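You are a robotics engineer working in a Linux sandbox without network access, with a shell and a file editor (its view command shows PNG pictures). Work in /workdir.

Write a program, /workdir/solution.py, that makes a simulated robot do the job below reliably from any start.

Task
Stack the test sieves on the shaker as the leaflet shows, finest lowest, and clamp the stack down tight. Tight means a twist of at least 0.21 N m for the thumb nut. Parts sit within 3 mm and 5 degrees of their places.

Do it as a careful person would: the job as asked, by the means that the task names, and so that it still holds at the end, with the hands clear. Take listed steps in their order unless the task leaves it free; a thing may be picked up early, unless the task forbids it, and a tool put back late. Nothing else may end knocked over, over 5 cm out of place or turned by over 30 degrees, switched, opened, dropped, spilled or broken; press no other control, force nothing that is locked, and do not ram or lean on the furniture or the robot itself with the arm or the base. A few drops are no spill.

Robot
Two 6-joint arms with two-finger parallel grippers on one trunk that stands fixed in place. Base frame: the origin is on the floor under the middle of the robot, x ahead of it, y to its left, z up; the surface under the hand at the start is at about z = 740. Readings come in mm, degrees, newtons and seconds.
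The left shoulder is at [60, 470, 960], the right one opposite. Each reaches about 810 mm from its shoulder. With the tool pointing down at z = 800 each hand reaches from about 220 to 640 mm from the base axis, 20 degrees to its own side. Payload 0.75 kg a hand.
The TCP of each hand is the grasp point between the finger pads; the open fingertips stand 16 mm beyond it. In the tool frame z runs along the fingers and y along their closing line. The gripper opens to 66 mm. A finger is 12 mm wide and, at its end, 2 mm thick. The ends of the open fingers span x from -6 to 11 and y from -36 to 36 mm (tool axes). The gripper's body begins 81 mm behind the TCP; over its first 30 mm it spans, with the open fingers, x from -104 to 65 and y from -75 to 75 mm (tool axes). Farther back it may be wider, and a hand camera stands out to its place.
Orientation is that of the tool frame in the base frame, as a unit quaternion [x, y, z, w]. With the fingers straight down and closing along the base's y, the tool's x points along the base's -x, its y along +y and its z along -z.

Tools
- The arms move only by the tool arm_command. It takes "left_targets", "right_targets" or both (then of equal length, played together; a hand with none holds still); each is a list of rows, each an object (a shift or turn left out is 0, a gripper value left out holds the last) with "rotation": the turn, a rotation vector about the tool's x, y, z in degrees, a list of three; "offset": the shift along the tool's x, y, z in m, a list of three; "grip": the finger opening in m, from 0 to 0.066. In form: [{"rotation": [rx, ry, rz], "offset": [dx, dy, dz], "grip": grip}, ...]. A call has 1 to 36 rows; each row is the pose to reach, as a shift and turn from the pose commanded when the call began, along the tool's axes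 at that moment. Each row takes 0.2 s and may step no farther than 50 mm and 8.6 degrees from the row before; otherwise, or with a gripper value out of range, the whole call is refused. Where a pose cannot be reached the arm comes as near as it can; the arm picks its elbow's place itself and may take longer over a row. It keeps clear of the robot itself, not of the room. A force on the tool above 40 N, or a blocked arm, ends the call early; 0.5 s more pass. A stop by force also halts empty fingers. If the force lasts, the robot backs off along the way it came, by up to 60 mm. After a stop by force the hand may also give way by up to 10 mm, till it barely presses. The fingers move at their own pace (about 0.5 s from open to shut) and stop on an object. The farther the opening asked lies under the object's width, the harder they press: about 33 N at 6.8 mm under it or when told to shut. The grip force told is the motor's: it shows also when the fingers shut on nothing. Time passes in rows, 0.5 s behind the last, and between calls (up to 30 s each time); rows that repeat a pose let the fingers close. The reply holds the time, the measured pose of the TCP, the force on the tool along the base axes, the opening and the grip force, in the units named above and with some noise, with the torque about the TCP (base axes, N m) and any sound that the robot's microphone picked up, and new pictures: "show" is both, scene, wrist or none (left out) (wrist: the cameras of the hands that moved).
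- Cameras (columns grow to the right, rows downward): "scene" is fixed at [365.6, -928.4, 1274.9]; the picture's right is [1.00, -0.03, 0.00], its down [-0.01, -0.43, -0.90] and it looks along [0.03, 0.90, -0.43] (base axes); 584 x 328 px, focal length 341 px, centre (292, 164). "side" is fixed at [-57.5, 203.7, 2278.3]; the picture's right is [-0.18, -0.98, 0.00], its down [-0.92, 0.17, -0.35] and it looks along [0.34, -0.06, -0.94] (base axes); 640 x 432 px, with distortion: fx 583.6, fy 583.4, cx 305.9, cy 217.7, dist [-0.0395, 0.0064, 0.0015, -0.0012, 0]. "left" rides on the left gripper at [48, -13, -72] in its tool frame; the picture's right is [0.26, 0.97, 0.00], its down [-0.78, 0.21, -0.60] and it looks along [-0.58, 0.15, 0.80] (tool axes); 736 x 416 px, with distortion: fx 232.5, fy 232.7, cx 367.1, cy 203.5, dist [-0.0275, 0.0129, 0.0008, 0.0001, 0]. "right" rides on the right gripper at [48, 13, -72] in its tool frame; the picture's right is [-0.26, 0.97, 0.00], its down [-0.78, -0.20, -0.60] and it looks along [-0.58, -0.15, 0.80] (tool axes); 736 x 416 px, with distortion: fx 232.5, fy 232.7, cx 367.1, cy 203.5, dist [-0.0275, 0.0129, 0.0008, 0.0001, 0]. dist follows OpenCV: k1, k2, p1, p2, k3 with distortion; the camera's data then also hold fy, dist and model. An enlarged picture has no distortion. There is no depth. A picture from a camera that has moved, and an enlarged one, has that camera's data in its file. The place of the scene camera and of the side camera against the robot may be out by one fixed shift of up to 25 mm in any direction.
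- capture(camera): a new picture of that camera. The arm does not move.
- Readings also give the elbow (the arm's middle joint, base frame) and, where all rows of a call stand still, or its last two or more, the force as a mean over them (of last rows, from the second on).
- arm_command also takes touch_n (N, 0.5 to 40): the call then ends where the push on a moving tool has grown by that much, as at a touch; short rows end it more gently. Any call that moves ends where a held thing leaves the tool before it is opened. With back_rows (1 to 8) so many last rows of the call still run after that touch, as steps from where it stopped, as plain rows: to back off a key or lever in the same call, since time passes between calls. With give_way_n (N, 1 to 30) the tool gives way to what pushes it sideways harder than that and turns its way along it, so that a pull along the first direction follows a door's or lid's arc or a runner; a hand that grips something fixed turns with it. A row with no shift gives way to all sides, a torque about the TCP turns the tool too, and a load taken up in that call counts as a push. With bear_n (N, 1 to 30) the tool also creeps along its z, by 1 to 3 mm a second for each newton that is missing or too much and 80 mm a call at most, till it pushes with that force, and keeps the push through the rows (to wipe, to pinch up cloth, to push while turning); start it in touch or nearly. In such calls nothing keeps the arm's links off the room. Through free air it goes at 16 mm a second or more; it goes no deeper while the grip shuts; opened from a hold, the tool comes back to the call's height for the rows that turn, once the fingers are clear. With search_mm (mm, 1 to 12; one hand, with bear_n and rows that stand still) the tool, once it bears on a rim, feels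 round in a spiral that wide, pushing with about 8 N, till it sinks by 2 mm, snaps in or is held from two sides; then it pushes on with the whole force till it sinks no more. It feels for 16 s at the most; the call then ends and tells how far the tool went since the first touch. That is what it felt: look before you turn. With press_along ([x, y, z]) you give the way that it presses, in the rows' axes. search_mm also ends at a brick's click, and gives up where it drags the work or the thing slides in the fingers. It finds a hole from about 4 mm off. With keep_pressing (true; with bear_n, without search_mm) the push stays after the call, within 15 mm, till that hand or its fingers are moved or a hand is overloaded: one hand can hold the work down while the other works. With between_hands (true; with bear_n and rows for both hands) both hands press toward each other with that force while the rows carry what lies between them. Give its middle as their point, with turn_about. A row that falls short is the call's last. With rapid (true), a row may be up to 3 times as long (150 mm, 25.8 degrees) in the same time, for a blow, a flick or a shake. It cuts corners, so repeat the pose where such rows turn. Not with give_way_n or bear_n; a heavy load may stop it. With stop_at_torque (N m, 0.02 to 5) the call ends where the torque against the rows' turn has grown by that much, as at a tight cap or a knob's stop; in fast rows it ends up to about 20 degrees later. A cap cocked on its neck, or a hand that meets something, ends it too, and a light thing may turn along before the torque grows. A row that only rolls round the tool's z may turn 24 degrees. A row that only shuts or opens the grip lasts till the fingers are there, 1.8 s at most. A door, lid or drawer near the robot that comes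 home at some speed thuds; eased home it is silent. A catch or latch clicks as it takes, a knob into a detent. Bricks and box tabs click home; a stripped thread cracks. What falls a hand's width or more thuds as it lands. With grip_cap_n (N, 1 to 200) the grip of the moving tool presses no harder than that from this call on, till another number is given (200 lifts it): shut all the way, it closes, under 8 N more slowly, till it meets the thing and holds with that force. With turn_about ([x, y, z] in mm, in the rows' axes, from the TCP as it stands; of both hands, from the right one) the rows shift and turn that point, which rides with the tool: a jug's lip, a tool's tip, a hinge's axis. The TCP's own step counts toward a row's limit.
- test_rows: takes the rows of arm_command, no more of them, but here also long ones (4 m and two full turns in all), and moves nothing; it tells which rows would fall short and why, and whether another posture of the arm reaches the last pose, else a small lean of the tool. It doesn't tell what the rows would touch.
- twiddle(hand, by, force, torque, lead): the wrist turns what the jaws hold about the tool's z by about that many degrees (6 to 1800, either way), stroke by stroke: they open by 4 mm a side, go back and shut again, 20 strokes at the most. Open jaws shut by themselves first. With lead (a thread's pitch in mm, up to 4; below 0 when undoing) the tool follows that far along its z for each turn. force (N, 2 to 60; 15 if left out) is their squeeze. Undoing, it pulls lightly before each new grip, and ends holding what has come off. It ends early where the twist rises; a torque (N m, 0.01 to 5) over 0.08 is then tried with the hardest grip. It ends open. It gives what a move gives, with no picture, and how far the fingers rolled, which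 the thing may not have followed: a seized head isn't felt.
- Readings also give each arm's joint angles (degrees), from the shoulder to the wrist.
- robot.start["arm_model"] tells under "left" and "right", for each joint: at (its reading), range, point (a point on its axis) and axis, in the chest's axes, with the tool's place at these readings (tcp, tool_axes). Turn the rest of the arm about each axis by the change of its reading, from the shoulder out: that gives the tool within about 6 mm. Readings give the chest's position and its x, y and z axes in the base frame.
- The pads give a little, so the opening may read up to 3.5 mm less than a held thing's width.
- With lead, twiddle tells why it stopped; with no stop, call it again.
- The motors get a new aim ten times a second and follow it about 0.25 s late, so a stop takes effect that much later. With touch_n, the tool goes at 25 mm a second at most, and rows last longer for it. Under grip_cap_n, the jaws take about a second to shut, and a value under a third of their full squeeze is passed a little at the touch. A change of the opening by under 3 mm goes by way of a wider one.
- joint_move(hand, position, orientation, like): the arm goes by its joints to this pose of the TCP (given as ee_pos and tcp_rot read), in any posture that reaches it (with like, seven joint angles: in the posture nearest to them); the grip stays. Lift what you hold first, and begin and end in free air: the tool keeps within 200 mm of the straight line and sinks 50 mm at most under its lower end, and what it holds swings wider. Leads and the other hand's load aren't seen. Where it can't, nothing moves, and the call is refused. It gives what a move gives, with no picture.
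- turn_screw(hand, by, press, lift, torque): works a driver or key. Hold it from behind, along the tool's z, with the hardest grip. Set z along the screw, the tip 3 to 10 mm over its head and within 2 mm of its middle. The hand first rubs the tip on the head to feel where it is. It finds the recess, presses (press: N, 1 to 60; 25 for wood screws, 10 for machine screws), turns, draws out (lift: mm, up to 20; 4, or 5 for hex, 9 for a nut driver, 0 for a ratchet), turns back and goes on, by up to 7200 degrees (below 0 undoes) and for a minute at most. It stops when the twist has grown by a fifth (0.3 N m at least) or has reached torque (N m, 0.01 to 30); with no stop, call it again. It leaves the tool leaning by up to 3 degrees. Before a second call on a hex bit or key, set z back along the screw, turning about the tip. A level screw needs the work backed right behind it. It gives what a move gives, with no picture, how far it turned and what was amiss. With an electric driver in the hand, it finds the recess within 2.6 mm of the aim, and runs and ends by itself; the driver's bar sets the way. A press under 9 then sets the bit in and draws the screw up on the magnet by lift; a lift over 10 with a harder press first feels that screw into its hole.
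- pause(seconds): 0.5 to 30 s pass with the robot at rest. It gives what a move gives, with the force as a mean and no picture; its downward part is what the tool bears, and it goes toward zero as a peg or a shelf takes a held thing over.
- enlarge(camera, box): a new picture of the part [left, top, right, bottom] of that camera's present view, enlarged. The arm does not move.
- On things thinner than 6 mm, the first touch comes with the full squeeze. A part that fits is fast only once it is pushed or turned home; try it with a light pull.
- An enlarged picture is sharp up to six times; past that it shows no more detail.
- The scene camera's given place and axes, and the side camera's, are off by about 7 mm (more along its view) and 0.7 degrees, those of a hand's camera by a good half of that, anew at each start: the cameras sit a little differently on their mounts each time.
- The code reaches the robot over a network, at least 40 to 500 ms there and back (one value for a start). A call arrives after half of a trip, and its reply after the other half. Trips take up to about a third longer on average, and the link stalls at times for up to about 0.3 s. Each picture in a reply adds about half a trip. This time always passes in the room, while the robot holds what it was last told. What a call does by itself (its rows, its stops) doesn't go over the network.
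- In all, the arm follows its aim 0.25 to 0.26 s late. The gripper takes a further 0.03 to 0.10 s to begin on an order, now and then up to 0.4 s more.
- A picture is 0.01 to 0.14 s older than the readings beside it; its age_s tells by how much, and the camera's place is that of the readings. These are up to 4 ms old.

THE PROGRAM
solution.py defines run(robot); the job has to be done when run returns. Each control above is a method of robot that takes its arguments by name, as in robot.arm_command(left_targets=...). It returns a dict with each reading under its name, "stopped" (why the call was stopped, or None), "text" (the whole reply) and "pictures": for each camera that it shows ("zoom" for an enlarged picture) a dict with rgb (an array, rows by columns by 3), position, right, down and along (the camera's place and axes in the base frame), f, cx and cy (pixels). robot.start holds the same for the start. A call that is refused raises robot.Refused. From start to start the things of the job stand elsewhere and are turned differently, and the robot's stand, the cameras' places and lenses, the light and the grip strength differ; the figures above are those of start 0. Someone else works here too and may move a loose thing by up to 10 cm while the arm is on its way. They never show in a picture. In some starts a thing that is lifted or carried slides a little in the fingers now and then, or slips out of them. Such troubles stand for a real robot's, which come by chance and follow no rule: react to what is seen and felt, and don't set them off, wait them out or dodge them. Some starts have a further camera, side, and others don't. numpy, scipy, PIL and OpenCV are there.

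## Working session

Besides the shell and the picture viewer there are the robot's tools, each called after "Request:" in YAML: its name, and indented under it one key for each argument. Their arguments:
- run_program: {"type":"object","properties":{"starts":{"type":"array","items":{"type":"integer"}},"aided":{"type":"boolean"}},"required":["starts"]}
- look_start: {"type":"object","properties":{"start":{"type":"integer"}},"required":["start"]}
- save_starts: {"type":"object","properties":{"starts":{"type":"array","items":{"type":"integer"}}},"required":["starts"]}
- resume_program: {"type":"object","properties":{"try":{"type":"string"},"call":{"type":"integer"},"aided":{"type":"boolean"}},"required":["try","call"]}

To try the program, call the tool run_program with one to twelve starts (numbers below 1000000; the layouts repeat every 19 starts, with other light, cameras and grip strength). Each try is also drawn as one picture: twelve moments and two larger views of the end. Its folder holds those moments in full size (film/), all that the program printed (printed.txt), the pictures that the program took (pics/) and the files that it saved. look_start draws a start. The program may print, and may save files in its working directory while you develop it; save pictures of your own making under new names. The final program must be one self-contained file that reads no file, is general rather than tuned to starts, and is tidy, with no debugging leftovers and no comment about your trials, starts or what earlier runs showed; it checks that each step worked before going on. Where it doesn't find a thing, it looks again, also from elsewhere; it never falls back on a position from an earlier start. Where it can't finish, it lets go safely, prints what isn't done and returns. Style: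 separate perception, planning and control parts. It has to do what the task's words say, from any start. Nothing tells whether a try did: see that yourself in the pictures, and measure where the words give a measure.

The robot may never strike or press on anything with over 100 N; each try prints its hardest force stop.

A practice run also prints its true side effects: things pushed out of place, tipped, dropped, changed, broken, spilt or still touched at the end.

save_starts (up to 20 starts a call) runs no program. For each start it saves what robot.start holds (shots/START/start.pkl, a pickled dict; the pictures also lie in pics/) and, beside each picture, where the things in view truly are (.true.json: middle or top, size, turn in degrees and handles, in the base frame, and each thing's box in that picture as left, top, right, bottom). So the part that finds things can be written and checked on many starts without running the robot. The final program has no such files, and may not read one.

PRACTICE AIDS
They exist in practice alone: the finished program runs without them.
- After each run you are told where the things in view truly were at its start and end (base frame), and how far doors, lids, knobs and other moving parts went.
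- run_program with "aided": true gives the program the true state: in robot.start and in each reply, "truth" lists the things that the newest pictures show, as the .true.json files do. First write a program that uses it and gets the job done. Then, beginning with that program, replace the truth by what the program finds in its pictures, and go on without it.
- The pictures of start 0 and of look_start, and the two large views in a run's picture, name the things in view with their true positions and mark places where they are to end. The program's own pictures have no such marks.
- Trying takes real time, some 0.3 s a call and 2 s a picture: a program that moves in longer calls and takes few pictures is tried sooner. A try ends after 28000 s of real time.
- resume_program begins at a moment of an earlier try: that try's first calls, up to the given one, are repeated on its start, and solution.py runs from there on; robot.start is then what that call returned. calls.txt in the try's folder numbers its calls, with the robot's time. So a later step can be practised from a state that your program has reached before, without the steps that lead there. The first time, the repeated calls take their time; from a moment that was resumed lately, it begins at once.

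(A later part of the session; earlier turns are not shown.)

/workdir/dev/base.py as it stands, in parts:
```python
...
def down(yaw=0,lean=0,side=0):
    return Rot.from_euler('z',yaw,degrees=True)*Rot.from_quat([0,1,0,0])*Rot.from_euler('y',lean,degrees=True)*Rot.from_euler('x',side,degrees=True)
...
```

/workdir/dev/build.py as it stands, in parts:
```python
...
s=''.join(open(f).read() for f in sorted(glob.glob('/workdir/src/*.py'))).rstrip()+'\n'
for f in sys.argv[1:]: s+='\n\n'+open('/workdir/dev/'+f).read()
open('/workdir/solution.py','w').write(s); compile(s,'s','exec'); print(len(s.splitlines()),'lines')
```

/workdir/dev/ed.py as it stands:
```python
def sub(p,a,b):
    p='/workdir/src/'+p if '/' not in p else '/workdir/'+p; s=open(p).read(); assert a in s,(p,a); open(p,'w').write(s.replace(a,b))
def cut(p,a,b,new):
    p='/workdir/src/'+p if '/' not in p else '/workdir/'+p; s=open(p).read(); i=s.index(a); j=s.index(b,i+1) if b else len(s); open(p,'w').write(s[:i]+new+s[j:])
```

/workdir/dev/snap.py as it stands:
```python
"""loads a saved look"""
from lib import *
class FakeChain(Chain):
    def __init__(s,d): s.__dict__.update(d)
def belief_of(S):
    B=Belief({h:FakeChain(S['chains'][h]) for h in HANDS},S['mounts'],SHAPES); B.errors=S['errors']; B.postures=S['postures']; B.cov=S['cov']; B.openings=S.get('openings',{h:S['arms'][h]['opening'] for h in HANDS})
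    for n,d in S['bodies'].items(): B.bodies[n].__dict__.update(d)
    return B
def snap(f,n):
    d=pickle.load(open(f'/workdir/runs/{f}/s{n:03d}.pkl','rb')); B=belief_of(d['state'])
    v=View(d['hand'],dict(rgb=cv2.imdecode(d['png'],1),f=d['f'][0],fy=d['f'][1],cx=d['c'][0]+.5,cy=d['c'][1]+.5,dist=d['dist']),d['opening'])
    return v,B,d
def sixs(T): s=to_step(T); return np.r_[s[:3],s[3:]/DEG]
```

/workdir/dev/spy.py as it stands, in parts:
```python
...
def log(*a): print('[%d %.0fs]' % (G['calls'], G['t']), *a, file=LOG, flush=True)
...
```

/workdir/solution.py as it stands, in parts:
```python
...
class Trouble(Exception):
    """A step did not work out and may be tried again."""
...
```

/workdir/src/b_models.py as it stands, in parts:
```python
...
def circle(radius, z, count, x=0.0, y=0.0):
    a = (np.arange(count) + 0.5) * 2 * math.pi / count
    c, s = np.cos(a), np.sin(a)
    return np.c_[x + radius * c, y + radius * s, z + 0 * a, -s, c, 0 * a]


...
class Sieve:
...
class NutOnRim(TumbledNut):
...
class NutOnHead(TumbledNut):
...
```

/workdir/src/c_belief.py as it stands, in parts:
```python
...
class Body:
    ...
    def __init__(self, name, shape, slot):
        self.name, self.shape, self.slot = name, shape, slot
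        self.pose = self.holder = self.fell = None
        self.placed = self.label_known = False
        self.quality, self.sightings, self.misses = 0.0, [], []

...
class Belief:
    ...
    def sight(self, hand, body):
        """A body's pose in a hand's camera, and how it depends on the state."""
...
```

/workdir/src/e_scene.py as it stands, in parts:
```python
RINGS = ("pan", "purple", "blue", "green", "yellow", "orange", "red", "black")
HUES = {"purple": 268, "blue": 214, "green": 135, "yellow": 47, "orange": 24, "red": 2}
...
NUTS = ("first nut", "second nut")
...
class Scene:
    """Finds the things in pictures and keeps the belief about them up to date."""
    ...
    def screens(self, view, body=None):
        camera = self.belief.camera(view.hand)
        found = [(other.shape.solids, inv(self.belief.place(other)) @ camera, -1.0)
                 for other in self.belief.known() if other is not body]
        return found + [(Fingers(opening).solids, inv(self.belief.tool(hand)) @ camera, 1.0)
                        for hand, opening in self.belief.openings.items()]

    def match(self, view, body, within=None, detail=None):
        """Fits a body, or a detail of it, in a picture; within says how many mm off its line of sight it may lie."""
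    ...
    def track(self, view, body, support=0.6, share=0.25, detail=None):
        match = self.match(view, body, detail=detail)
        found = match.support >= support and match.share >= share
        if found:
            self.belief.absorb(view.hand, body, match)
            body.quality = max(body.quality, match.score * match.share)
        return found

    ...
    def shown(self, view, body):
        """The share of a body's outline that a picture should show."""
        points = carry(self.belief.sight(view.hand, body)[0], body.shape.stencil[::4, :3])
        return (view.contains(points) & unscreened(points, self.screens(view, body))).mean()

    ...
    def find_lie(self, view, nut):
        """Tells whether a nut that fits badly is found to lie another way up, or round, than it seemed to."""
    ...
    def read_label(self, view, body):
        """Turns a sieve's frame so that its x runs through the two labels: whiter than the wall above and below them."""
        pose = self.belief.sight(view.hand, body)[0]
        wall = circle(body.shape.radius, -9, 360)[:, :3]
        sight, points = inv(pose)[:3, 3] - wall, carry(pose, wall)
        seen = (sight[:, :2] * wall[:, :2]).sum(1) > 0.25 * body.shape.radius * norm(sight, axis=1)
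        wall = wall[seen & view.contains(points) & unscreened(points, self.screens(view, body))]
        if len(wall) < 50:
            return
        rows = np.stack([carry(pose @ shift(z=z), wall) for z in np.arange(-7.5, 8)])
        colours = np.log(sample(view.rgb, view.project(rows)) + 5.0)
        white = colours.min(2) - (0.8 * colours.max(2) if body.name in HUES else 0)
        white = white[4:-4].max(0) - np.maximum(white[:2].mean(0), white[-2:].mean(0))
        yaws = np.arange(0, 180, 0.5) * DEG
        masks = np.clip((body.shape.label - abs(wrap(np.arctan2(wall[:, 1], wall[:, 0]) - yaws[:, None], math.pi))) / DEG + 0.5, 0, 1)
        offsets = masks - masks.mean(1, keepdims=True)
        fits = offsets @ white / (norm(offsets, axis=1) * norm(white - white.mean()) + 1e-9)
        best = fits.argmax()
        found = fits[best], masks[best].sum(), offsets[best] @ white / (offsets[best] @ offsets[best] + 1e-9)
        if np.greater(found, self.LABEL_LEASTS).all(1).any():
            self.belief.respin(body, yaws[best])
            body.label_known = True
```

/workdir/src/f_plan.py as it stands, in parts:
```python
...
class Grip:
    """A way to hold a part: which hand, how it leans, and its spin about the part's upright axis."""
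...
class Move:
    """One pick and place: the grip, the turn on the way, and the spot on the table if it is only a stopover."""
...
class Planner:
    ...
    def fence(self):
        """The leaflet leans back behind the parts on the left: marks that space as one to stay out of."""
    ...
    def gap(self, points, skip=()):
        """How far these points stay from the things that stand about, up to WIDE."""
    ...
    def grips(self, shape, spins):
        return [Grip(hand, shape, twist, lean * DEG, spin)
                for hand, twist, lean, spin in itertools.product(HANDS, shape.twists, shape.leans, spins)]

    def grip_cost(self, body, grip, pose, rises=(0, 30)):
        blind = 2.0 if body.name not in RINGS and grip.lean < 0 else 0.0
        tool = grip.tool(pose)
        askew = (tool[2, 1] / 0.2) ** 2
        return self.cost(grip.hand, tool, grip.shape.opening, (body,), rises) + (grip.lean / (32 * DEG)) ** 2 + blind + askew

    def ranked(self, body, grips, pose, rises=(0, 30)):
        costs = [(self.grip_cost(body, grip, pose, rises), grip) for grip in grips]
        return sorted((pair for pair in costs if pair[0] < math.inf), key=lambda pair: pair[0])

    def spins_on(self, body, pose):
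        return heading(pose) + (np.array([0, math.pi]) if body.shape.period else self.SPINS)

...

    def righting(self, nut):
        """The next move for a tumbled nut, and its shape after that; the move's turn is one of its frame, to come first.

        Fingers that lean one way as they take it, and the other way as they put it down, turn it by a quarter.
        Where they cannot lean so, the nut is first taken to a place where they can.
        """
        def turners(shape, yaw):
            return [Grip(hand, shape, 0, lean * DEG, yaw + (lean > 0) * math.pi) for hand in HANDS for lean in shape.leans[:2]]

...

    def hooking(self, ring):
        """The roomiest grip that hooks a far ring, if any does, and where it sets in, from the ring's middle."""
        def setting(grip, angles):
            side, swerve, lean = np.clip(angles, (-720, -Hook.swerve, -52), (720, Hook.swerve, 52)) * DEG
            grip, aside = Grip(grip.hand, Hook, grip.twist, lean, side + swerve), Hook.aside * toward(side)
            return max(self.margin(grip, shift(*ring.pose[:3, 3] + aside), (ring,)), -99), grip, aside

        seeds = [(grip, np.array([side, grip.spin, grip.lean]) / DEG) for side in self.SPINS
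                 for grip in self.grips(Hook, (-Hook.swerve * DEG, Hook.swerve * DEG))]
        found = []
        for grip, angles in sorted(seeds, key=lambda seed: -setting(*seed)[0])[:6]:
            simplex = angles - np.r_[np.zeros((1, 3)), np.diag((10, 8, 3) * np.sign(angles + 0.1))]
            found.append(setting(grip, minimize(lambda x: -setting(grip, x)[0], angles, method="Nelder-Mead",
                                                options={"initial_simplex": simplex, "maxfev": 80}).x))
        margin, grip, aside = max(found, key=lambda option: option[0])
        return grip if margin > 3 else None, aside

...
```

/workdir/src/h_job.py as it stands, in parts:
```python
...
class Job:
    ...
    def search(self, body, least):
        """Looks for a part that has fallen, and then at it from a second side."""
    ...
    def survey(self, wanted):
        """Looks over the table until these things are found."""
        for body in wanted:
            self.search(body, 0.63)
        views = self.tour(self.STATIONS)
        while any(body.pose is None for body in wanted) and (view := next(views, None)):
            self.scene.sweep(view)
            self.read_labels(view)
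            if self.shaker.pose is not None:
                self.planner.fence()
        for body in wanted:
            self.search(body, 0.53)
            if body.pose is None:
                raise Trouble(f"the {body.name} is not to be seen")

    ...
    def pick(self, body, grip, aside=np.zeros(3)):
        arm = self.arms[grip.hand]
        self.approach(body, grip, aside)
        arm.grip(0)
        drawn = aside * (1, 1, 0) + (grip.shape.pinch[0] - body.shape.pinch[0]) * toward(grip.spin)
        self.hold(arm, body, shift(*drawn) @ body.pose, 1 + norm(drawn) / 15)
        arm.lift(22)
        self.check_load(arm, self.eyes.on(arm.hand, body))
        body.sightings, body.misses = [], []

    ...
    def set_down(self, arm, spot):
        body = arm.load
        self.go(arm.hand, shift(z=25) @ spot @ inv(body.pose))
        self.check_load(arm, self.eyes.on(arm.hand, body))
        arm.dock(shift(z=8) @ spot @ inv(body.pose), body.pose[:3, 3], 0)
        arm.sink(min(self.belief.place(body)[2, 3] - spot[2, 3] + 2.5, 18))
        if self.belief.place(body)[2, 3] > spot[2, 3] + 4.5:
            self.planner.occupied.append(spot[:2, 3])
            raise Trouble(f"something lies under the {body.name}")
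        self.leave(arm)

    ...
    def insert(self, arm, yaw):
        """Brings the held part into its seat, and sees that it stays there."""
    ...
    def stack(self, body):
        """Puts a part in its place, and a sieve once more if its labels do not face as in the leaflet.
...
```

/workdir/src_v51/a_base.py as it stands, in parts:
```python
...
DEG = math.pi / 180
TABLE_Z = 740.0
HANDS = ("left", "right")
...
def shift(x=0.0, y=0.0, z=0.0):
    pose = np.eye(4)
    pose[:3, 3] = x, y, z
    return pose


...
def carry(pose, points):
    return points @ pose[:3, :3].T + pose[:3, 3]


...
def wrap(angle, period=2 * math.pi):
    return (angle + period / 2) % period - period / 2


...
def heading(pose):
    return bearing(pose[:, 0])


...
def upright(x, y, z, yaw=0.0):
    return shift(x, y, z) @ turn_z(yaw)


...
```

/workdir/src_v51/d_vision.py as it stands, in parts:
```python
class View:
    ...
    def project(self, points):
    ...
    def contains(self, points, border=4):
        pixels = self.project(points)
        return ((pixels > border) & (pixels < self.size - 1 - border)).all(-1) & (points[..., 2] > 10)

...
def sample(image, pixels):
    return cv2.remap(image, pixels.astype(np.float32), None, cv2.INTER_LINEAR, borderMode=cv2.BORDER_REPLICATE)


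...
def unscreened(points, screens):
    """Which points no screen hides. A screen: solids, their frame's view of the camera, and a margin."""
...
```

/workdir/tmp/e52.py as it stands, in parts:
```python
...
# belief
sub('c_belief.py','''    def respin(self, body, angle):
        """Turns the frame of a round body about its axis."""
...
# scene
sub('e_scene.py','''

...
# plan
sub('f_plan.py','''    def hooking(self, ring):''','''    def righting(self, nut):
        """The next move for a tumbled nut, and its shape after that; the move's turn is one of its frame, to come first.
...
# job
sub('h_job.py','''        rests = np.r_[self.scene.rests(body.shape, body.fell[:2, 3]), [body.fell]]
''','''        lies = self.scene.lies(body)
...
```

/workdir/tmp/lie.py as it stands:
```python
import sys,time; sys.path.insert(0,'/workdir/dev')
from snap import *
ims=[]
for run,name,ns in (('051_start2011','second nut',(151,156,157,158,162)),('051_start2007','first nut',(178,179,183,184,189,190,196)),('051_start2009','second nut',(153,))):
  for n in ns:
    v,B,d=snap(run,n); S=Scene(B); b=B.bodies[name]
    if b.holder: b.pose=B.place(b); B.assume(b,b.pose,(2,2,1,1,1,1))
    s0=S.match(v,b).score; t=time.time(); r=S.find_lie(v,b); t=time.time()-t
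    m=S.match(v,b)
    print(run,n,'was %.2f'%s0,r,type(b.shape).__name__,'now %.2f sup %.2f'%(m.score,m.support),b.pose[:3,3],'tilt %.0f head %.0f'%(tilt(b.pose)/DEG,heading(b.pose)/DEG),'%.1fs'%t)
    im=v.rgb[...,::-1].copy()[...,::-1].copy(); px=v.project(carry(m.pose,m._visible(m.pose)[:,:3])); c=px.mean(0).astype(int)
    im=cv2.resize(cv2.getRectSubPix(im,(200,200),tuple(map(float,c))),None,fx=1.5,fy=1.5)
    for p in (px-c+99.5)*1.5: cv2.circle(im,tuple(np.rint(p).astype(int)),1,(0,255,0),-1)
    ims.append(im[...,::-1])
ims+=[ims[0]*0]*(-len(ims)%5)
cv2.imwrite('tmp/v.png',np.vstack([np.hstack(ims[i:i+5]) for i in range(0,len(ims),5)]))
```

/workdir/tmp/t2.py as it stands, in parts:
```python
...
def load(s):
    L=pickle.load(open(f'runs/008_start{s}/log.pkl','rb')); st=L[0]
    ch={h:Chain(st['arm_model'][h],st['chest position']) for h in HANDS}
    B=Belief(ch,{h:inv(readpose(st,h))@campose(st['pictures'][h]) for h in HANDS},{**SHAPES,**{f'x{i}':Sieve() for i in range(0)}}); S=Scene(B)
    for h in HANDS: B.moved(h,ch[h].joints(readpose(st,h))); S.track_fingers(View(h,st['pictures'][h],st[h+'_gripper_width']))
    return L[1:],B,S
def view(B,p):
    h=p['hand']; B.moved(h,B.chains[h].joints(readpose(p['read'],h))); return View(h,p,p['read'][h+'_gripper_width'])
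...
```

```bash
cd /workdir; python - <<'E'
import sys; sys.path.insert(0,'/workdir/dev')
from ed import *
cut('f_plan.py','    def righting(self, nut):','    def hooking(self, ring):','''    def turners(self, shape, yaw):
        """The grips that turn a tumbled nut by a quarter: they lean one way to take it, the other way to put it down."""
        return [Grip(hand, shape, 0, lean * DEG, yaw + (lean > 0) * math.pi) for hand in HANDS for lean in shape.leans[:2]]

    def righting(self, nut):
        """The next move for a tumbled nut, and its shape after that; the move's turn is one of its frame, to come first.

        Where the fingers cannot lean as they must, the nut is first taken to a place where they can.
        """
        pose, picks = nut.pose, {}
        for yaw in [heading(pose)] if nut.shape.period else self.SPINS:
            for cost, grip in self.ranked(nut, self.turners(nut.shape, yaw), pose):
                picks.setdefault(grip.style, []).append((cost, grip, yaw, -grip.lean))
        move = self.nut_move(nut, [min(options, key=lambda pick: pick[0]) for options in picks.values()], nut.shape.righted, 0)
        if move.grip:
            return move, nut.shape.righted
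        picks = self.ranked(nut, self.grips(nut.shape, self.spins_on(nut, pose)), pose)[:2]
        return self.nut_move(nut, [(cost, grip, heading(pose), grip.lean) for cost, grip in picks], nut.shape, 70), nut.shape

    def nut_move(self, nut, picks, shape, away):
        """The best move, by one of these picks, that leaves a nut in this shape about so far away, ready for the next."""
        best, place = Move(math.inf, None, 0), nut.pose[:2, 3]
        spots = self.spots(nut, lambda spot: abs(norm(spot - place) - away) + 2 * max(0, 350 - spot[0]))
        for tried, (spot, crowding) in enumerate(itertools.islice(spots, 24 * bool(picks))):
            if best.grip and tried > 3:
                break
            for (cost, grip, yaw, lean), turn in itertools.product(picks, wrap(self.SPINS[::2])):
                end = upright(*spot[:2, 3], TABLE_Z + shape.height, yaw + turn)
                cost += 2 * crowding + abs(turn) / 2
                if cost < best.cost:
                    cost += self.grip_cost(nut, Grip(grip.hand, shape, 0, lean, grip.spin + turn), end)
                if cost < best.cost and isinstance(shape, TumbledNut):
                    cost += min(self.grip_cost(nut, onward, end) for onward in self.turners(shape, yaw + turn))
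                if cost < best.cost:
                    best = Move(cost, grip, yaw - heading(nut.pose), end)
        return best

''')
sub('h_job.py',"if self.belief.place(body)[2, 3] > spot[2, 3] + 4.5:","if self.belief.place(body)[2, 3] > spot[2, 3] + 4.5 and len(self.planner.occupied) < 3:")
E
python dev/build.py; cat dev/lib.py | head -20
cat > tmp/rt.py <<'E'
import sys,time; sys.path.insert(0,'/workdir/dev')
from snap import *
rng=np.random.default_rng(0)
def trial(S,name,place,shape):
    B=belief_of(S); P=Planner(B); P.fence(); b=B.bodies[name]; b.shape=shape; b.holder=None
    b.pose=upright(*place,TABLE_Z+shape.height,rng.uniform(0,6.28)); out=[]
    if P.gap(circle(16,TABLE_Z+6,12,*place)[:,:3],(b,))<2: return
    for k in range(6):
        if not isinstance(b.shape,TumbledNut): break
        t=time.time(); m,sh=P.righting(b)
        if not m.grip: out.append('NONE'); break
        out.append('%s %s %d c%.0f %s %.1fs'%(type(sh).__name__,m.grip.hand[0],round(m.grip.lean/DEG),m.cost,m.spot[:2,3].round(),time.time()-t)); b.shape=sh; b.pose=m.spot
    print(np.round(place),type(shape).__name__,out,flush=True)
S=pickle.load(open('runs/053_start2011/mark_end.pkl','rb'))
trial(S,'second nut',(331,74),NutOnHead())
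S=pickle.load(open('runs/051_start2011/mark_stack879.pkl','rb')); print(S['bodies']['shaker']['pose'][:2,3])
name=[n for n in NUTS if not S['bodies'][n]['placed']][0]
for i in range(16): trial(S,name,(rng.uniform(280,620),rng.uniform(-300,450)),(NutOnHead(),NutOnRim())[i%2])
E
timeout 200 python tmp/rt.py
```

```text
2508 lines
"""loads the source modules into one namespace for offline work"""
import glob,pickle,json,sys
def source(upto='z'):
    return ''.join(open(f).read() for f in sorted(glob.glob('/workdir/src/*.py')) if f.split('/')[-1][0]<=upto)
exec(compile(source(),'src','exec'),globals())
np.set_printoptions(precision=2,suppress=True,linewidth=200)
def campose(p):
    T=np.eye(4); T[:3,:3]=Rotation.from_matrix(np.c_[p['right'],p['down'],p['along']]).as_matrix(); T[:3,3]=p['position']; return T
def readpose(r,h):
    T=np.eye(4); T[:3,:3]=Rotation.from_quat(r[h+'_tcp_rot']).as_matrix(); T[:3,3]=r[h+'_ee_pos']; return T
def truth(s):
    T={}
    for f in glob.glob(f'/workdir/shots/{s%19}/pics/*.true.json'):
        for t in json.load(open(f))['things']: T[(t['name'],tuple(t['centre']))]=t
    return list(T.values())
def overlay(view,items,sc=1,gamma=.7):
    im=cv2.resize(((view.rgb[:,:,::-1]/255.)**gamma*255).astype(np.uint8),None,fx=sc,fy=sc,interpolation=cv2.INTER_CUBIC)
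    for P,col in items:
        for u in (view.project(P)+.5)*sc-.5:
            if abs(u).max()<1e4:
[331  74] NutOnHead ['NutOnRim r 45 c12 [359. -93.] 0.5s', 'Nut r 45 c8 [359. -42.] 0.3s']
[494.58  41.76]
[ 372. -269.] NutOnHead ['NutOnRim r 45 c8 [ 412. -230.] 0.8s', 'Nut r 45 c6 [ 378. -264.] 0.4s']
[557. 385.] NutOnRim ['Nut l 45 c6 [497. 382.] 0.3s']
[ 557. -298.] NutOnRim ['NutOnRim r 0 c2 [ 497. -213.] 0.8s', 'Nut r 45 c6 [ 463. -247.] 0.3s']
[291. 247.] NutOnHead ['NutOnRim l 45 c9 [361. 195.] 0.8s', 'Nut l -45 c6 [361. 144.] 0.4s']
[ 424. -279.] NutOnHead ['NutOnRim r 45 c8 [ 429. -281.] 0.8s', 'Nut r 45 c6 [ 378. -298.] 0.4s']
[410. 448.] NutOnHead ['NutOnRim l 45 c8 [463. 433.] 0.8s', 'Nut l 45 c6 [395. 433.] 0.4s']
[ 412. -199.] NutOnHead ['NutOnRim r 45 c8 [ 412. -196.] 0.7s', 'Nut r 45 c6 [ 378. -230.] 0.4s']
[582. 401.] NutOnHead ['NutOnRim l 45 c8 [497. 382.] 0.7s', 'Nut l 45 c6 [463. 416.] 0.4s']
[395.  -6.] NutOnHead ['NutOnRim r 45 c9 [ 395. -111.] 0.7s', 'Nut r -45 c7 [ 429. -145.] 0.4s']
[357. 167.] NutOnRim ['NutOnRim l 0 c2 [361. 246.] 0.8s', 'Nut l -45 c6 [395. 280.] 0.4s']
```

```bash
cd /workdir; awk '/^\[(15[0-9]|16[0-9]|19[01]|22[4-9]|230|27[5-9]|28[0-3]) /' runs/051_start2003/log.txt | grep -E "look|MISTURN|MOVE|track (blue|purple)" | cut -c1-120
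```

```text
[150 203s]   look 44 left [ 68.   3. 509. 253.]
[150 203s]     track purple OK sup 0.94 sh 0.70 sc 0.68 [ 1.1   1.09 -0.18 -0.95  0.19 -0.01]
[152 209s]   look 45 left [155.   0. 530. 212.]
[152 209s]     track purple OK sup 0.99 sh 1.00 sc 0.76 [ 0.31  0.14  0.15 -0.02 -0.01  0.01]
[155 218s]   look 46 right [260.  39. 509. 180.]
[155 218s]     track purple OK sup 0.99 sh 0.94 sc 0.79 [ 0.28 -0.03  0.15 -0.04 -0.04  0.  ]
[158 227s]   look 47 left [260.  67. 431. 164.]
[158 227s]     track purple OK sup 0.93 sh 0.73 sc 0.68 [-0.01  0.09  0.05 -0.04  0.1  -0.02]
[160 232s]   look 48 left [158.   0. 531. 211.]
[160 232s]     track purple OK sup 0.99 sh 0.99 sc 0.78 [ 0.08 -0.12 -0.05 -0.03 -0.01 -0.01]
[160 232s]  MISTURN purple False -0.0 looks 4
[162 237s]   look 49 left [161.   0. 526. 206.]
[162 237s]     track blue OK sup 0.85 sh 0.92 sc 0.64 [ 0.69 -0.13  0.88  0.07 -0.28  0.02]
[164 241s]   look 50 left [165.   0. 529. 206.]
[164 241s]     track blue OK sup 0.89 sh 0.93 sc 0.66 [-0.39  0.22  0.13 -0.09  0.02 -0.01]
[167 250s]   look 51 right [297.  64. 470. 162.]
[167 250s]     track blue OK sup 0.99 sh 1.00 sc 0.79 [-0.8   1.06 -0.6   0.1   0.15  0.07]
[167 250s] MOVE blue label left twist -90 lean -10 spin 467 turn 89 cost 1.5 None 0.0s
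[191 285s]   look 58 left [159.   0. 526. 207.]
[191 285s]     track blue OK sup 0.91 sh 0.92 sc 0.63 [-0.27 -0.13  0.06  0.01  0.03 -0.01]
[191 285s]  MISTURN blue True -43.0 looks 1
[191 285s] MOVE blue label left twist 90 lean -35 spin 92 turn 43 cost 6.1 None 0.1s
[224 322s]   look 65 left [239.  93. 597. 295.]
[224 322s]     track blue OK sup 0.87 sh 0.69 sc 0.65 [ 0.18 -0.32  0.11  1.67 -0.42 -0.  ]
[226 329s]   look 66 left [166.   2. 527. 206.]
[226 329s]     track blue OK sup 0.92 sh 0.90 sc 0.64 [ 0.57  0.88  0.15 -0.03  0.06 -0.  ]
[228 334s]   look 67 left [221.  35. 471. 177.]
[228 334s]     track blue OK sup 0.95 sh 1.00 sc 0.71 [-0.06  0.57  0.29 -0.01  0.03  0.04]
[230 337s]   look 68 left [261.  66. 433. 164.]
[230 337s]     track blue OK sup 0.92 sh 0.72 sc 0.71 [-0.18 -0.44 -0.11  0.06 -0.11 -0.01]
[230 337s]  MISTURN blue True 45.5 looks 3
[230 337s] MOVE blue label left twist -90 lean -10 spin 196 turn -136 cost 4.5 [305.78 402.27] 3.2s
[275 405s]   look 79 left [ 68.   1. 509. 250.]
[275 405s]     track blue OK sup 0.91 sh 0.69 sc 0.70 [-1.03  0.14 -0.2  -0.56  0.28  0.02]
[277 410s]   look 80 left [164.   0. 527. 205.]
[277 410s]     track blue OK sup 0.91 sh 0.90 sc 0.65 [-0.23  0.08 -0.05 -0.01 -0.04 -0.02]
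[279 414s]   look 81 left [222.  35. 472. 176.]
[279 414s]     track blue OK sup 0.95 sh 1.00 sc 0.72 [-0.62 -0.05  0.34 -0.   -0.02 -0.01]
[281 418s]   look 82 left [261.  67. 433. 164.]
[281 418s]     track blue OK sup 0.95 sh 0.73 sc 0.73 [-0.56 -0.62  0.05  0.12 -0.1  -0.04]
[283 423s]   look 83 left [161.   0. 526. 206.]
[283 423s]     track blue OK sup 0.92 sh 0.94 sc 0.64 [ 0.04 -0.05  0.08 -0.04  0.01  0.  ]
[283 423s]  MISTURN blue False -0.0 looks 4
```

```bash
cd /workdir; cat > tmp/lab.py <<'E'
import sys; sys.path.insert(0,'/workdir/dev')
from snap import *
ims=[]
for n,name in ((45,'purple'),(46,'purple'),(49,'blue'),(51,'blue'),(58,'blue'),(66,'blue'),(68,'blue'),(80,'blue'),(81,'blue')):
    v,B,d=snap('051_start2003',n); S=Scene(B); b=B.bodies[name]; S.track(v,b,.6)
    c=v.project(carry(B.sight(v.hand,b)[0],np.array([[0,0,-9.]])))[0]; r=v.focal[0]*60/norm(B.sight(v.hand,b)[0][:3,3])
    im=cv2.resize(cv2.getRectSubPix(np.ascontiguousarray(v.rgb),(int(2*r),int(1.6*r)),tuple(map(float,c))),(380,304)); cv2.putText(im,str(n),(4,20),0,.7,(255,255,0),2); ims.append(im[...,::-1])
cv2.imwrite('tmp/v.png',np.vstack([np.hstack(ims[i:i+3]) for i in range(0,9,3)]))
E
python tmp/lab.py; ls dev tmp | tr '\n' ' '
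```

```text
dev: base.py build.py e1.py e2.py e3.py e4.py ed.py kin0.py l1.py lib.py mock.py n1.py n2.py n3.py n4.py off.py ov.py r1.py r2.py r3.py r4.py snap.py spy.py t_drop.py t_fetch.py t_hang.py t_rake.py t_rake2.py t_slip.py t_top.py t_turn.py x1.py x2.py x3.py x4.py x5.py  tmp: M.pkl X.pkl a.png a.txt b.png b.txt c1.py c2.py cal0.pkl cal16.pkl camerr.py clut.npy dims.py e1.py e1b.py e2.py e3.py e4.py e5.py e50.py e51.py e52.py e6.py ed1.py ed2.py ed3.py f1.py f2.py f3.py fp.py fp2.py fp_cover.txt fp_yoke.txt g1.py g2.py g3.py g4.py g5.py grid.py j1.py j2.py j3.py j4.py j5.py j6.py j7.py j8.py lab.py lab1.py lab2.py lab3.py lab4.py lab5.py lab6.py lab7.py lay.py lie.py lie2.py lie3.py low.pkl m1.py m1.txt m2.txt m_scene0.png m_scene1.png m_scene2.png m_side0.png m_side1.png m_side2.png mock mockA.txt mockB.txt mon.py mont.py n3.py o0 o1 o16 o2 p1.py p2.py p3.py p4.py p5.py p6.py p7.py p8.py panlooks.pkl pq.py q.py q1.py q2.py q3.pkl q3.py q4.pkl q4.py q5.py q6.py r1.py r10.py r11.py r12.py r13.py r2.py r3.py r4.py r5.py r6.py r7.py r7b.py r8.py r9.py roll.py roll2.py rows19.pkl rows24.pkl rt.py shakers.pkl showlog.py slips.py t1.py t2.py t3.py t4.py t5.py t6.py t7.py t8.py truth0.json truth1.json truth10.json truth11.json truth12.json truth13.json truth14.json truth15.json truth16.json truth17.json truth18.json truth2.json truth3.json truth4.json truth5.json truth6.json truth7.json truth8.json truth9.json u1.py u2.py v.png v1.py v2.py v3.py v4.py v5.py v6.py v7.py w1.py w2.py w3.py w4.py walls.pkl why131.py why131b.py yk.py 
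```

View /workdir/tmp/v.png

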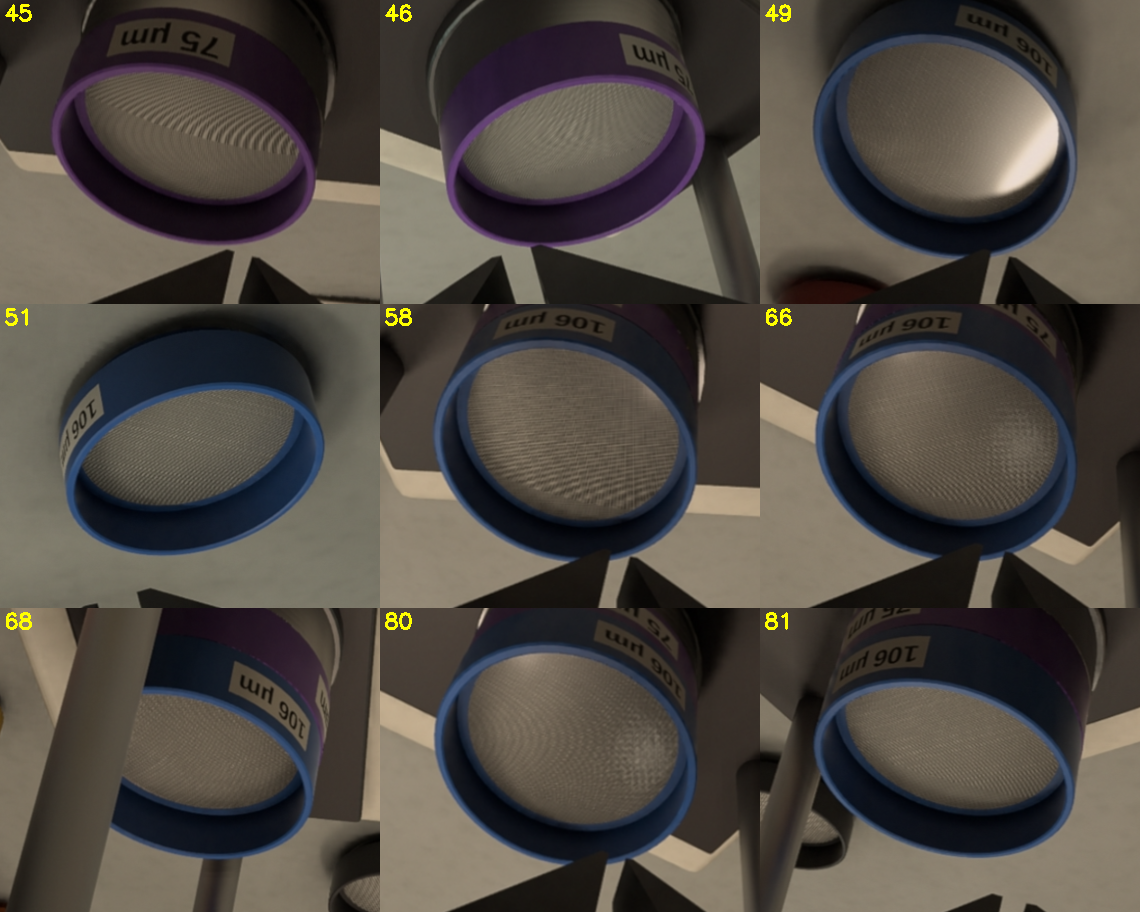

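```bash
cd /workdir; cat > tmp/lab8.py <<'E'
import sys,re,os,colorsys; sys.path.insert(0,'/workdir/dev')
from snap import *
def rows_of(S,view,body):
    pose = S.belief.sight(view.hand, body)[0]
    wall = circle(body.shape.radius, -9, 360)[:, :3]
    sight, points = inv(pose)[:3, 3] - wall, carry(pose, wall)
    seen = (sight[:, :2] * wall[:, :2]).sum(1) > 0.25 * body.shape.radius * norm(sight, axis=1)
    wall = wall[seen & view.contains(points) & unscreened(points, S.screens(view, body))]
    if len(wall) < 50: return
    rows = np.stack([carry(pose @ shift(z=z), wall) for z in np.arange(-7.5, 8)])
    return wall, sample(view.rgb, view.project(rows))
out=[]
for run in sys.argv[2:]:
    L=open(f'runs/{run}/log.txt').read().splitlines(); n=None; done=set()
    for i,l in enumerate(L):
        m=re.search(r'look (\d+) ',l)
        if m: n=int(m[1]); first=True; continue
        m=re.search(r'track (purple|blue|green|yellow|orange|red|black) OK',l)
        if not m or n>260: continue
        nxt=[x for x in L[i+1:i+4] if ' MISTURN' in x or 'MOVE' in x or 'look' in x]
        early=n<=14
        if not(early or nxt and ('MISTURN '+m[1] in nxt[0] or 'MOVE '+m[1] in nxt[0])) and not (run.endswith('2003') and n in (45,46,47,49,50,66,67,80,81,82)): continue
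        if (n,m[1]) in done or not os.path.exists(f'runs/{run}/s{n:03d}.pkl'): continue
        done.add((n,m[1]))
        v,B,d=snap(run,n); S=Scene(B); b=B.bodies[m[1]]
        if b.pose is None or b.holder: continue
        if not S.track(v,b,.65) or S.shown(v,b)<.6: continue
        r=rows_of(S,v,b)
        if r: out.append(dict(run=run,n=n,name=b.name,wall=r[0],rgb=r[1],placed=b.placed,known=b.label_known,head=heading(b.pose),sh=heading(B.bodies['shaker'].pose),xy=b.pose[:2,3]))
pickle.dump(out,open(sys.argv[1],'wb')); print(len(out))
E
(timeout 250 python tmp/lab8.py tmp/l8a.pkl 051_start200{1,2,3,4,5,6} &
timeout 250 python tmp/lab8.py tmp/l8b.pkl 051_start20{07,08,09,10,11,12} ; wait)
cat > tmp/lab9.py <<'E'
import sys,colorsys; sys.path.insert(0,'/workdir/dev')
from lib import *
D=pickle.load(open('tmp/l8a.pkl','rb'))+pickle.load(open('tmp/l8b.pkl','rb'))
def read(d,mode):
    colours=np.log(d['rgb']+5.0); wall=d['wall']; name=d['name']
    if mode is None or name not in HUES: white = colours.min(2) - (0.8 * colours.max(2) if name in HUES else 0)
    else:
        p=np.array(colorsys.hsv_to_rgb(HUES[name]/360,1,1)); white=colours[...,p.argmin()]-mode*colours[...,p.argmax()]
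    white = white[4:-4].max(0) - np.maximum(white[:2].mean(0), white[-2:].mean(0))
    yaws = np.arange(0, 180, 0.5) * DEG
    masks = np.clip((Sieve.label - abs(wrap(np.arctan2(wall[:, 1], wall[:, 0]) - yaws[:, None], math.pi))) / DEG + 0.5, 0, 1)
    offsets = masks - masks.mean(1, keepdims=True)
    fits = offsets @ white / (norm(offsets, axis=1) * norm(white - white.mean()) + 1e-9)
    best = fits.argmax()
    found = fits[best], masks[best].sum(), offsets[best] @ white / (offsets[best] @ offsets[best] + 1e-9)
    return np.greater(found, Scene.LABEL_LEASTS).all(1).any(), wrap(d['head']+yaws[best],math.pi)/DEG, np.array(found)
modes=(None,0.8,0.5)
R={m:[read(d,m) for d in D] for m in modes}
for m in modes:
    print(m,{n:'%d/%d fit %.2f'%(sum(r[0] for r,d in zip(R[m],D) if d['name']==n),sum(d['name']==n for d in D),np.median([r[2][0] for r,d in zip(R[m],D) if d['name']==n and r[0]])) for n in RINGS[1:]})
for i,d in enumerate(D):
    a=[R[m][i] for m in modes]; ok=[r[1] for r in a if r[0]]
    if len(ok) and (max(abs(wrap(x-ok[0],180)) for x in ok)>2.5 or (a[0][0] and not a[1][0]) or (d['placed'] and not a[0][0])):
        print(d['run'][-4:],d['n'],d['name'],'placed' if d['placed'] else 'table', 'ref %.0f'%(wrap(d['sh'] if d['placed'] else d['head'],math.pi)/DEG),d['known'],*['| %d %.1f %s'%r for r in a])
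E
python tmp/lab9.py
```

```text
117
116
None {'purple': '27/46 fit 0.94', 'blue': '28/45 fit 0.92', 'green': '24/28 fit 0.97', 'yellow': '26/31 fit 0.98', 'orange': '24/30 fit 0.97', 'red': '25/26 fit 0.97', 'black': '23/27 fit 0.97'}
0.8 {'purple': '35/46 fit 0.98', 'blue': '36/45 fit 0.97', 'green': '24/28 fit 0.98', 'yellow': '26/31 fit 0.98', 'orange': '24/30 fit 0.98', 'red': '25/26 fit 0.97', 'black': '23/27 fit 0.97'}
0.5 {'purple': '37/46 fit 0.98', 'blue': '36/45 fit 0.98', 'green': '24/28 fit 0.98', 'yellow': '23/31 fit 0.98', 'orange': '24/30 fit 0.97', 'red': '25/26 fit 0.97', 'black': '23/27 fit 0.97'}
2001 3 blue table ref -81 True | 1 -74.0 [ 0.82 44.    0.17] | 1 -78.0 [ 0.87 44.    0.19] | 1 -78.0 [ 0.88 44.    0.3 ]
2003 45 purple placed ref 0 False | 0 1.3 [ 0.77 44.    0.1 ] | 1 -0.2 [ 0.98 44.    0.5 ] | 1 -0.2 [ 0.98 44.    0.6 ]
2003 46 purple placed ref 0 False | 0 0.3 [ 0.86 32.    0.13] | 1 -0.2 [ 0.97 31.5   0.45] | 1 -0.2 [ 0.97 31.5   0.54]
2003 48 purple placed ref 0 False | 0 -1.2 [ 0.88 44.    0.15] | 1 -0.2 [ 0.98 44.    0.55] | 1 -0.2 [ 0.98 44.    0.66]
2003 58 blue placed ref 0 False | 1 -42.7 [ 0.9  36.    0.17] | 1 0.8 [ 0.97 44.    0.4 ] | 1 0.8 [ 0.98 44.    0.44]
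2003 66 blue placed ref 0 False | 0 -10.2 [ 0.55 37.5   0.06] | 1 43.8 [ 0.99 35.5   0.58] | 1 43.8 [ 0.99 35.5   0.63]
2003 80 blue placed ref 0 False | 0 37.3 [ 0.9  41.    0.13] | 1 -5.7 [ 0.96 43.    0.43] | 1 -6.2 [ 0.97 42.5   0.48]
2003 81 blue placed ref 0 False | 0 -78.2 [ 0.54 44.    0.09] | 1 -6.2 [ 0.95 42.5   0.52] | 1 -6.2 [ 0.97 42.5   0.54]
2003 83 blue placed ref 0 False | 0 -49.7 [ 0.73 29.    0.15] | 1 -6.2 [ 0.97 44.    0.45] | 1 -6.2 [ 0.98 44.    0.47]
```

```bash
cd /workdir; python - <<'E'
import sys; sys.path.insert(0,'/workdir/dev')
from ed import *
sub('e_scene.py',"""        white = colours.min(2) - (0.8 * colours.max(2) if body.name in HUES else 0)
""","""        if body.name in HUES:
            paint = np.cos((HUES[body.name] - np.array([0, 120, 240])) * DEG)
            white = colours[..., paint.argmin()] - 0.8 * colours[..., paint.argmax()]
        else:
            white = colours.min(2)
""")
E
python dev/build.py
cat > tmp/fa.py <<'E'
import sys,time; sys.path.insert(0,'/workdir/dev')
from snap import *
for run,n,name,sc in pickle.load(open('tmp/low.pkl','rb')):
    v,B,d=snap(run,n); S=Scene(B); b=B.bodies[name]
    if b.holder or b.pose is None: print(run,n,'held'); continue
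    p=b.pose[:3,3].copy(); r=S.find_lie(v,b); print(run,n,'%.2f'%sc,b.placed,r,type(b.shape).__name__,p,b.pose[:3,3],'%.2f'%S.match(v,b).score)
E
python tmp/fa.py; python tmp/lie.py; python -m pyflakes solution.py 2>&1 | head; awk 'length>135' solution.py | wc -l; sed -n 1,40p solution.py
```

```text
2512 lines
044_start14 159 0.56 False True Nut [442.1  344.28 758.06] [443.59 342.29 752.68] 0.72
044_start14 160 0.67 False False Nut [442.18 344.28 758.06] [442.18 344.28 758.06] 0.67
044_start14 165 0.64 False False Nut [447.16 344.96 756.85] [447.16 344.96 756.85] 0.64
044_start14 166 0.66 False False Nut [446.84 345.18 756.9 ] [446.84 345.18 756.9 ] 0.66
044_start36 172 0.65 False False Nut [432.04 165.3  758.01] [432.04 165.3  758.01] 0.65
044_start36 173 0.62 False False Nut [431.96 165.35 758.01] [431.96 165.35 758.01] 0.62
046_start129 132 0.67 False False Nut [527.28 291.41 758.01] [527.28 291.41 758.01] 0.67
046_start130 130 0.66 False False Nut [330.84  73.27 757.95] [330.84  73.27 757.95] 0.66
047_start126 108 0.67 False False Nut [ 571.07 -136.06  757.98] [ 571.07 -136.06  757.98] 0.67
051_start2011 151 was 0.74 False Nut now 0.74 sup 0.98 [337.55  13.74 757.97] tilt 0 head 0 0.0s
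051_start2011 156 was 0.55 True NutOnHead now 0.79 sup 0.98 [295.39   6.27 756.61] tilt 1 head 0 3.2s
051_start2011 157 was 0.56 True NutOnHead now 0.72 sup 0.97 [294.56   6.84 756.72] tilt 1 head 0 3.0s
051_start2011 158 was 0.45 True NutOnHead now 0.60 sup 0.84 [295.78   6.92 757.46] tilt 0 head -0 3.5s
051_start2011 162 was 0.50 True NutOnHead now 0.65 sup 0.90 [308.63  10.01 757.67] tilt 0 head 0 3.6s
051_start2007 178 was 0.47 True NutOnHead now 0.92 sup 1.00 [ 526.75 -125.65  756.28] tilt 0 head -0 3.2s
051_start2007 179 was 0.47 True NutOnHead now 0.91 sup 1.00 [ 525.98 -126.83  756.38] tilt 0 head -0 2.9s
051_start2007 183 was 0.53 True NutOnHead now 0.89 sup 1.00 [ 522.62 -137.42  756.22] tilt 0 head 0 2.7s
051_start2007 184 was 0.44 True NutOnHead now 0.64 sup 0.96 [ 523.44 -136.36  757.8 ] tilt 1 head 0 3.6s
051_start2007 189 was 0.50 True NutOnHead now 0.83 sup 0.99 [304.03 -52.16 755.72] tilt 0 head -15 3.1s
051_start2007 190 was 0.46 True NutOnHead now 0.79 sup 1.00 [303.72 -52.47 756.38] tilt 0 head -15 3.0s
051_start2007 196 was 0.59 True NutOnHead now 0.86 sup 0.99 [304.98 -51.53 756.32] tilt 0 head -0 3.1s
051_start2009 153 was 0.29 True NutOnRim now 0.75 sup 0.98 [414.42  62.25 771.79] tilt 5 head -84 2.9s
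python3.13: No module named pyflakes
1
"""Stacks the test sieves on the shaker and clamps the stack down.

Parts: geometry, models, perception, planning, control and the job itself.
Lengths are in mm, angles in radians, poses are 4 x 4 matrices. A part's frame
lies in the middle of its top face, with z up.
"""
import itertools
import math
from contextlib import contextmanager, suppress

import cv2
import numpy as np
from numpy.linalg import inv, norm
from scipy.ndimage import gaussian_filter1d, maximum_filter
from scipy.optimize import minimize
from scipy.spatial.distance import cdist
from scipy.spatial.transform import Rotation

DEG = math.pi / 180
TABLE_Z = 740.0
HANDS = ("left", "right")
OTHER = {"left": "right", "right": "left"}


class Trouble(Exception):
    """A step did not work out and may be tried again."""


class Stopped(Trouble):
    """The robot ended a move early."""


# ---------------------------------------------------------------- geometry

def shift(x=0.0, y=0.0, z=0.0):
    pose = np.eye(4)
    pose[:3, 3] = x, y, z
    return pose
```

```bash
cd /workdir; python - <<'E'
import ast,re
s=open('solution.py').read(); t=ast.parse(s)
names=set()
for n in ast.walk(t):
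    if isinstance(n,(ast.FunctionDef,ast.ClassDef)): names.add(n.name)
    if isinstance(n,ast.Name) and isinstance(n.ctx,ast.Store): names.add(n.id)
    if isinstance(n,ast.Attribute) and isinstance(n.ctx,ast.Store): names.add(n.attr)
    if isinstance(n,ast.alias): names.add(n.asname or n.name)
print([n for n in names if len(re.findall(r'\b%s\b'%re.escape(n),s))<2])
E
grep -n "#" solution.py | head -30; grep -n "open(\|pickle\|print(" solution.py
```

```text
[]
33:# ---------------------------------------------------------------- geometry
107:# Convex solids are arrays of planes: outward normal and offset.
133:# ------------------------------------------------------------------ models
134:# An edge is an array of rows: a point and the edge's direction there. A part's shape gives its
135:# edges, its solids and the points that it can rest on (hull), the angle after which it looks the
136:# same (period, 0 if round), how far a fit of it is trusted (doubt), how it is gripped, how deep it
137:# sinks into its seat (entry), and how far beyond the seat it is pushed to get how near (pushes).
245:    play = np.array([1, 1, 1, 0.25, 1, 0.5])  # its flat sides lie square against the pads
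460:# -------------------------------------------------------------- perception
795:    LABEL_LEASTS = (0.8, 15, 0.15), (0.9, 5, 0.25)  # fit, degrees in view, contrast
1135:# ---------------------------------------------------------------- planning
1632:# ----------------------------------------------------------------- control
1850:# --------------------------------------------------------------------- job
1872:    # Moving
1892:    # Looking
2015:    # Picking and placing
2278:    # Fetching from behind the shaker
2378:    # Screwing
2447:    # The whole job
2458:                print(f"Trying again: {trouble}.")
2501:            print("The sieves are stacked and clamped; the nuts bore {:.2f} and {:.2f} N m.".format(*self.twists.values()))
2503:            print(f"Not finished: {trouble}. Left: {', '.join(self.undone())}.")
2508:                print(f"The {hand} hand is not clear: {trouble}.")
```

```bash
cd /workdir; python - <<'E'
import sys; sys.path.insert(0,'/workdir/dev')
from ed import *
sub('h_job.py','''        """Looks over the table until these things are found."""
        for body in wanted:
            self.search(body, 0.63)
''','''        """Looks over the table until these things are found; after four searches in vain a part is given up."""
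        for body in wanted:
            if body.pose is None and body.searches >= 4:
                raise Trouble(f"the {body.name} is not to be found")
            self.search(body, 0.63)
''')
sub('h_job.py','''        for body in wanted:
            self.search(body, 0.53)
''','''        for body in wanted:
            body.searches += body.pose is None
            self.search(body, 0.53)
''')
sub('h_job.py',"body.sightings, body.misses = [], []","body.searches, body.sightings, body.misses = 0, [], []")
sub('c_belief.py',"self.quality, self.sightings, self.misses = 0.0, [], []","self.quality, self.searches, self.sightings, self.misses = 0.0, 0, [], []")
E
python dev/build.py; awk 'length>135 {print FILENAME": "FNR": "$0}' solution.py; grep -n "def lies\|def rests\|def move\b" solution.py; rm -rf src_v54; cp -r src src_v54; cp solution.py tmp/solution_v54.py
```

```text
2515 lines
solution.py: 1497:             for pitch, skew in itertools.product(np.array([72, 64, 56, 48, 40]) * DEG, np.arange(-32, 33, 8) * DEG) if lane > 5 else ():
1020:    def rests(self, shape, centre, reach=200.0, step=4.0):
1042:    def lies(self, body, reach=200.0, step=4.0):
1339:    def move(self, body, seat, endings):
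1357:    def lies(self, body, grips, pose, spot):
```

```bash
cd /workdir; python - <<'E'
import sys; sys.path.insert(0,'/workdir/dev')
from ed import *
sub('f_plan.py',"""            for pitch, skew in itertools.product(np.array([72, 64, 56, 48, 40]) * DEG, np.arange(-32, 33, 8) * DEG) if lane > 5 else ():
""","""            for pitch, skew in itertools.product(np.arange(72, 39, -8) * DEG, np.arange(-32, 33, 8) * DEG) if lane > 5 else ():
""")
E
python dev/build.py; rm -rf src_v54; cp -r src src_v54; cp solution.py tmp/solution_v54.py; python -c "
import runpy; d=runpy.run_path('solution.py'); print('ok', d['run'])"
```

```text
2515 lines
ok <function run at 0x7f37cf6f1620>
```

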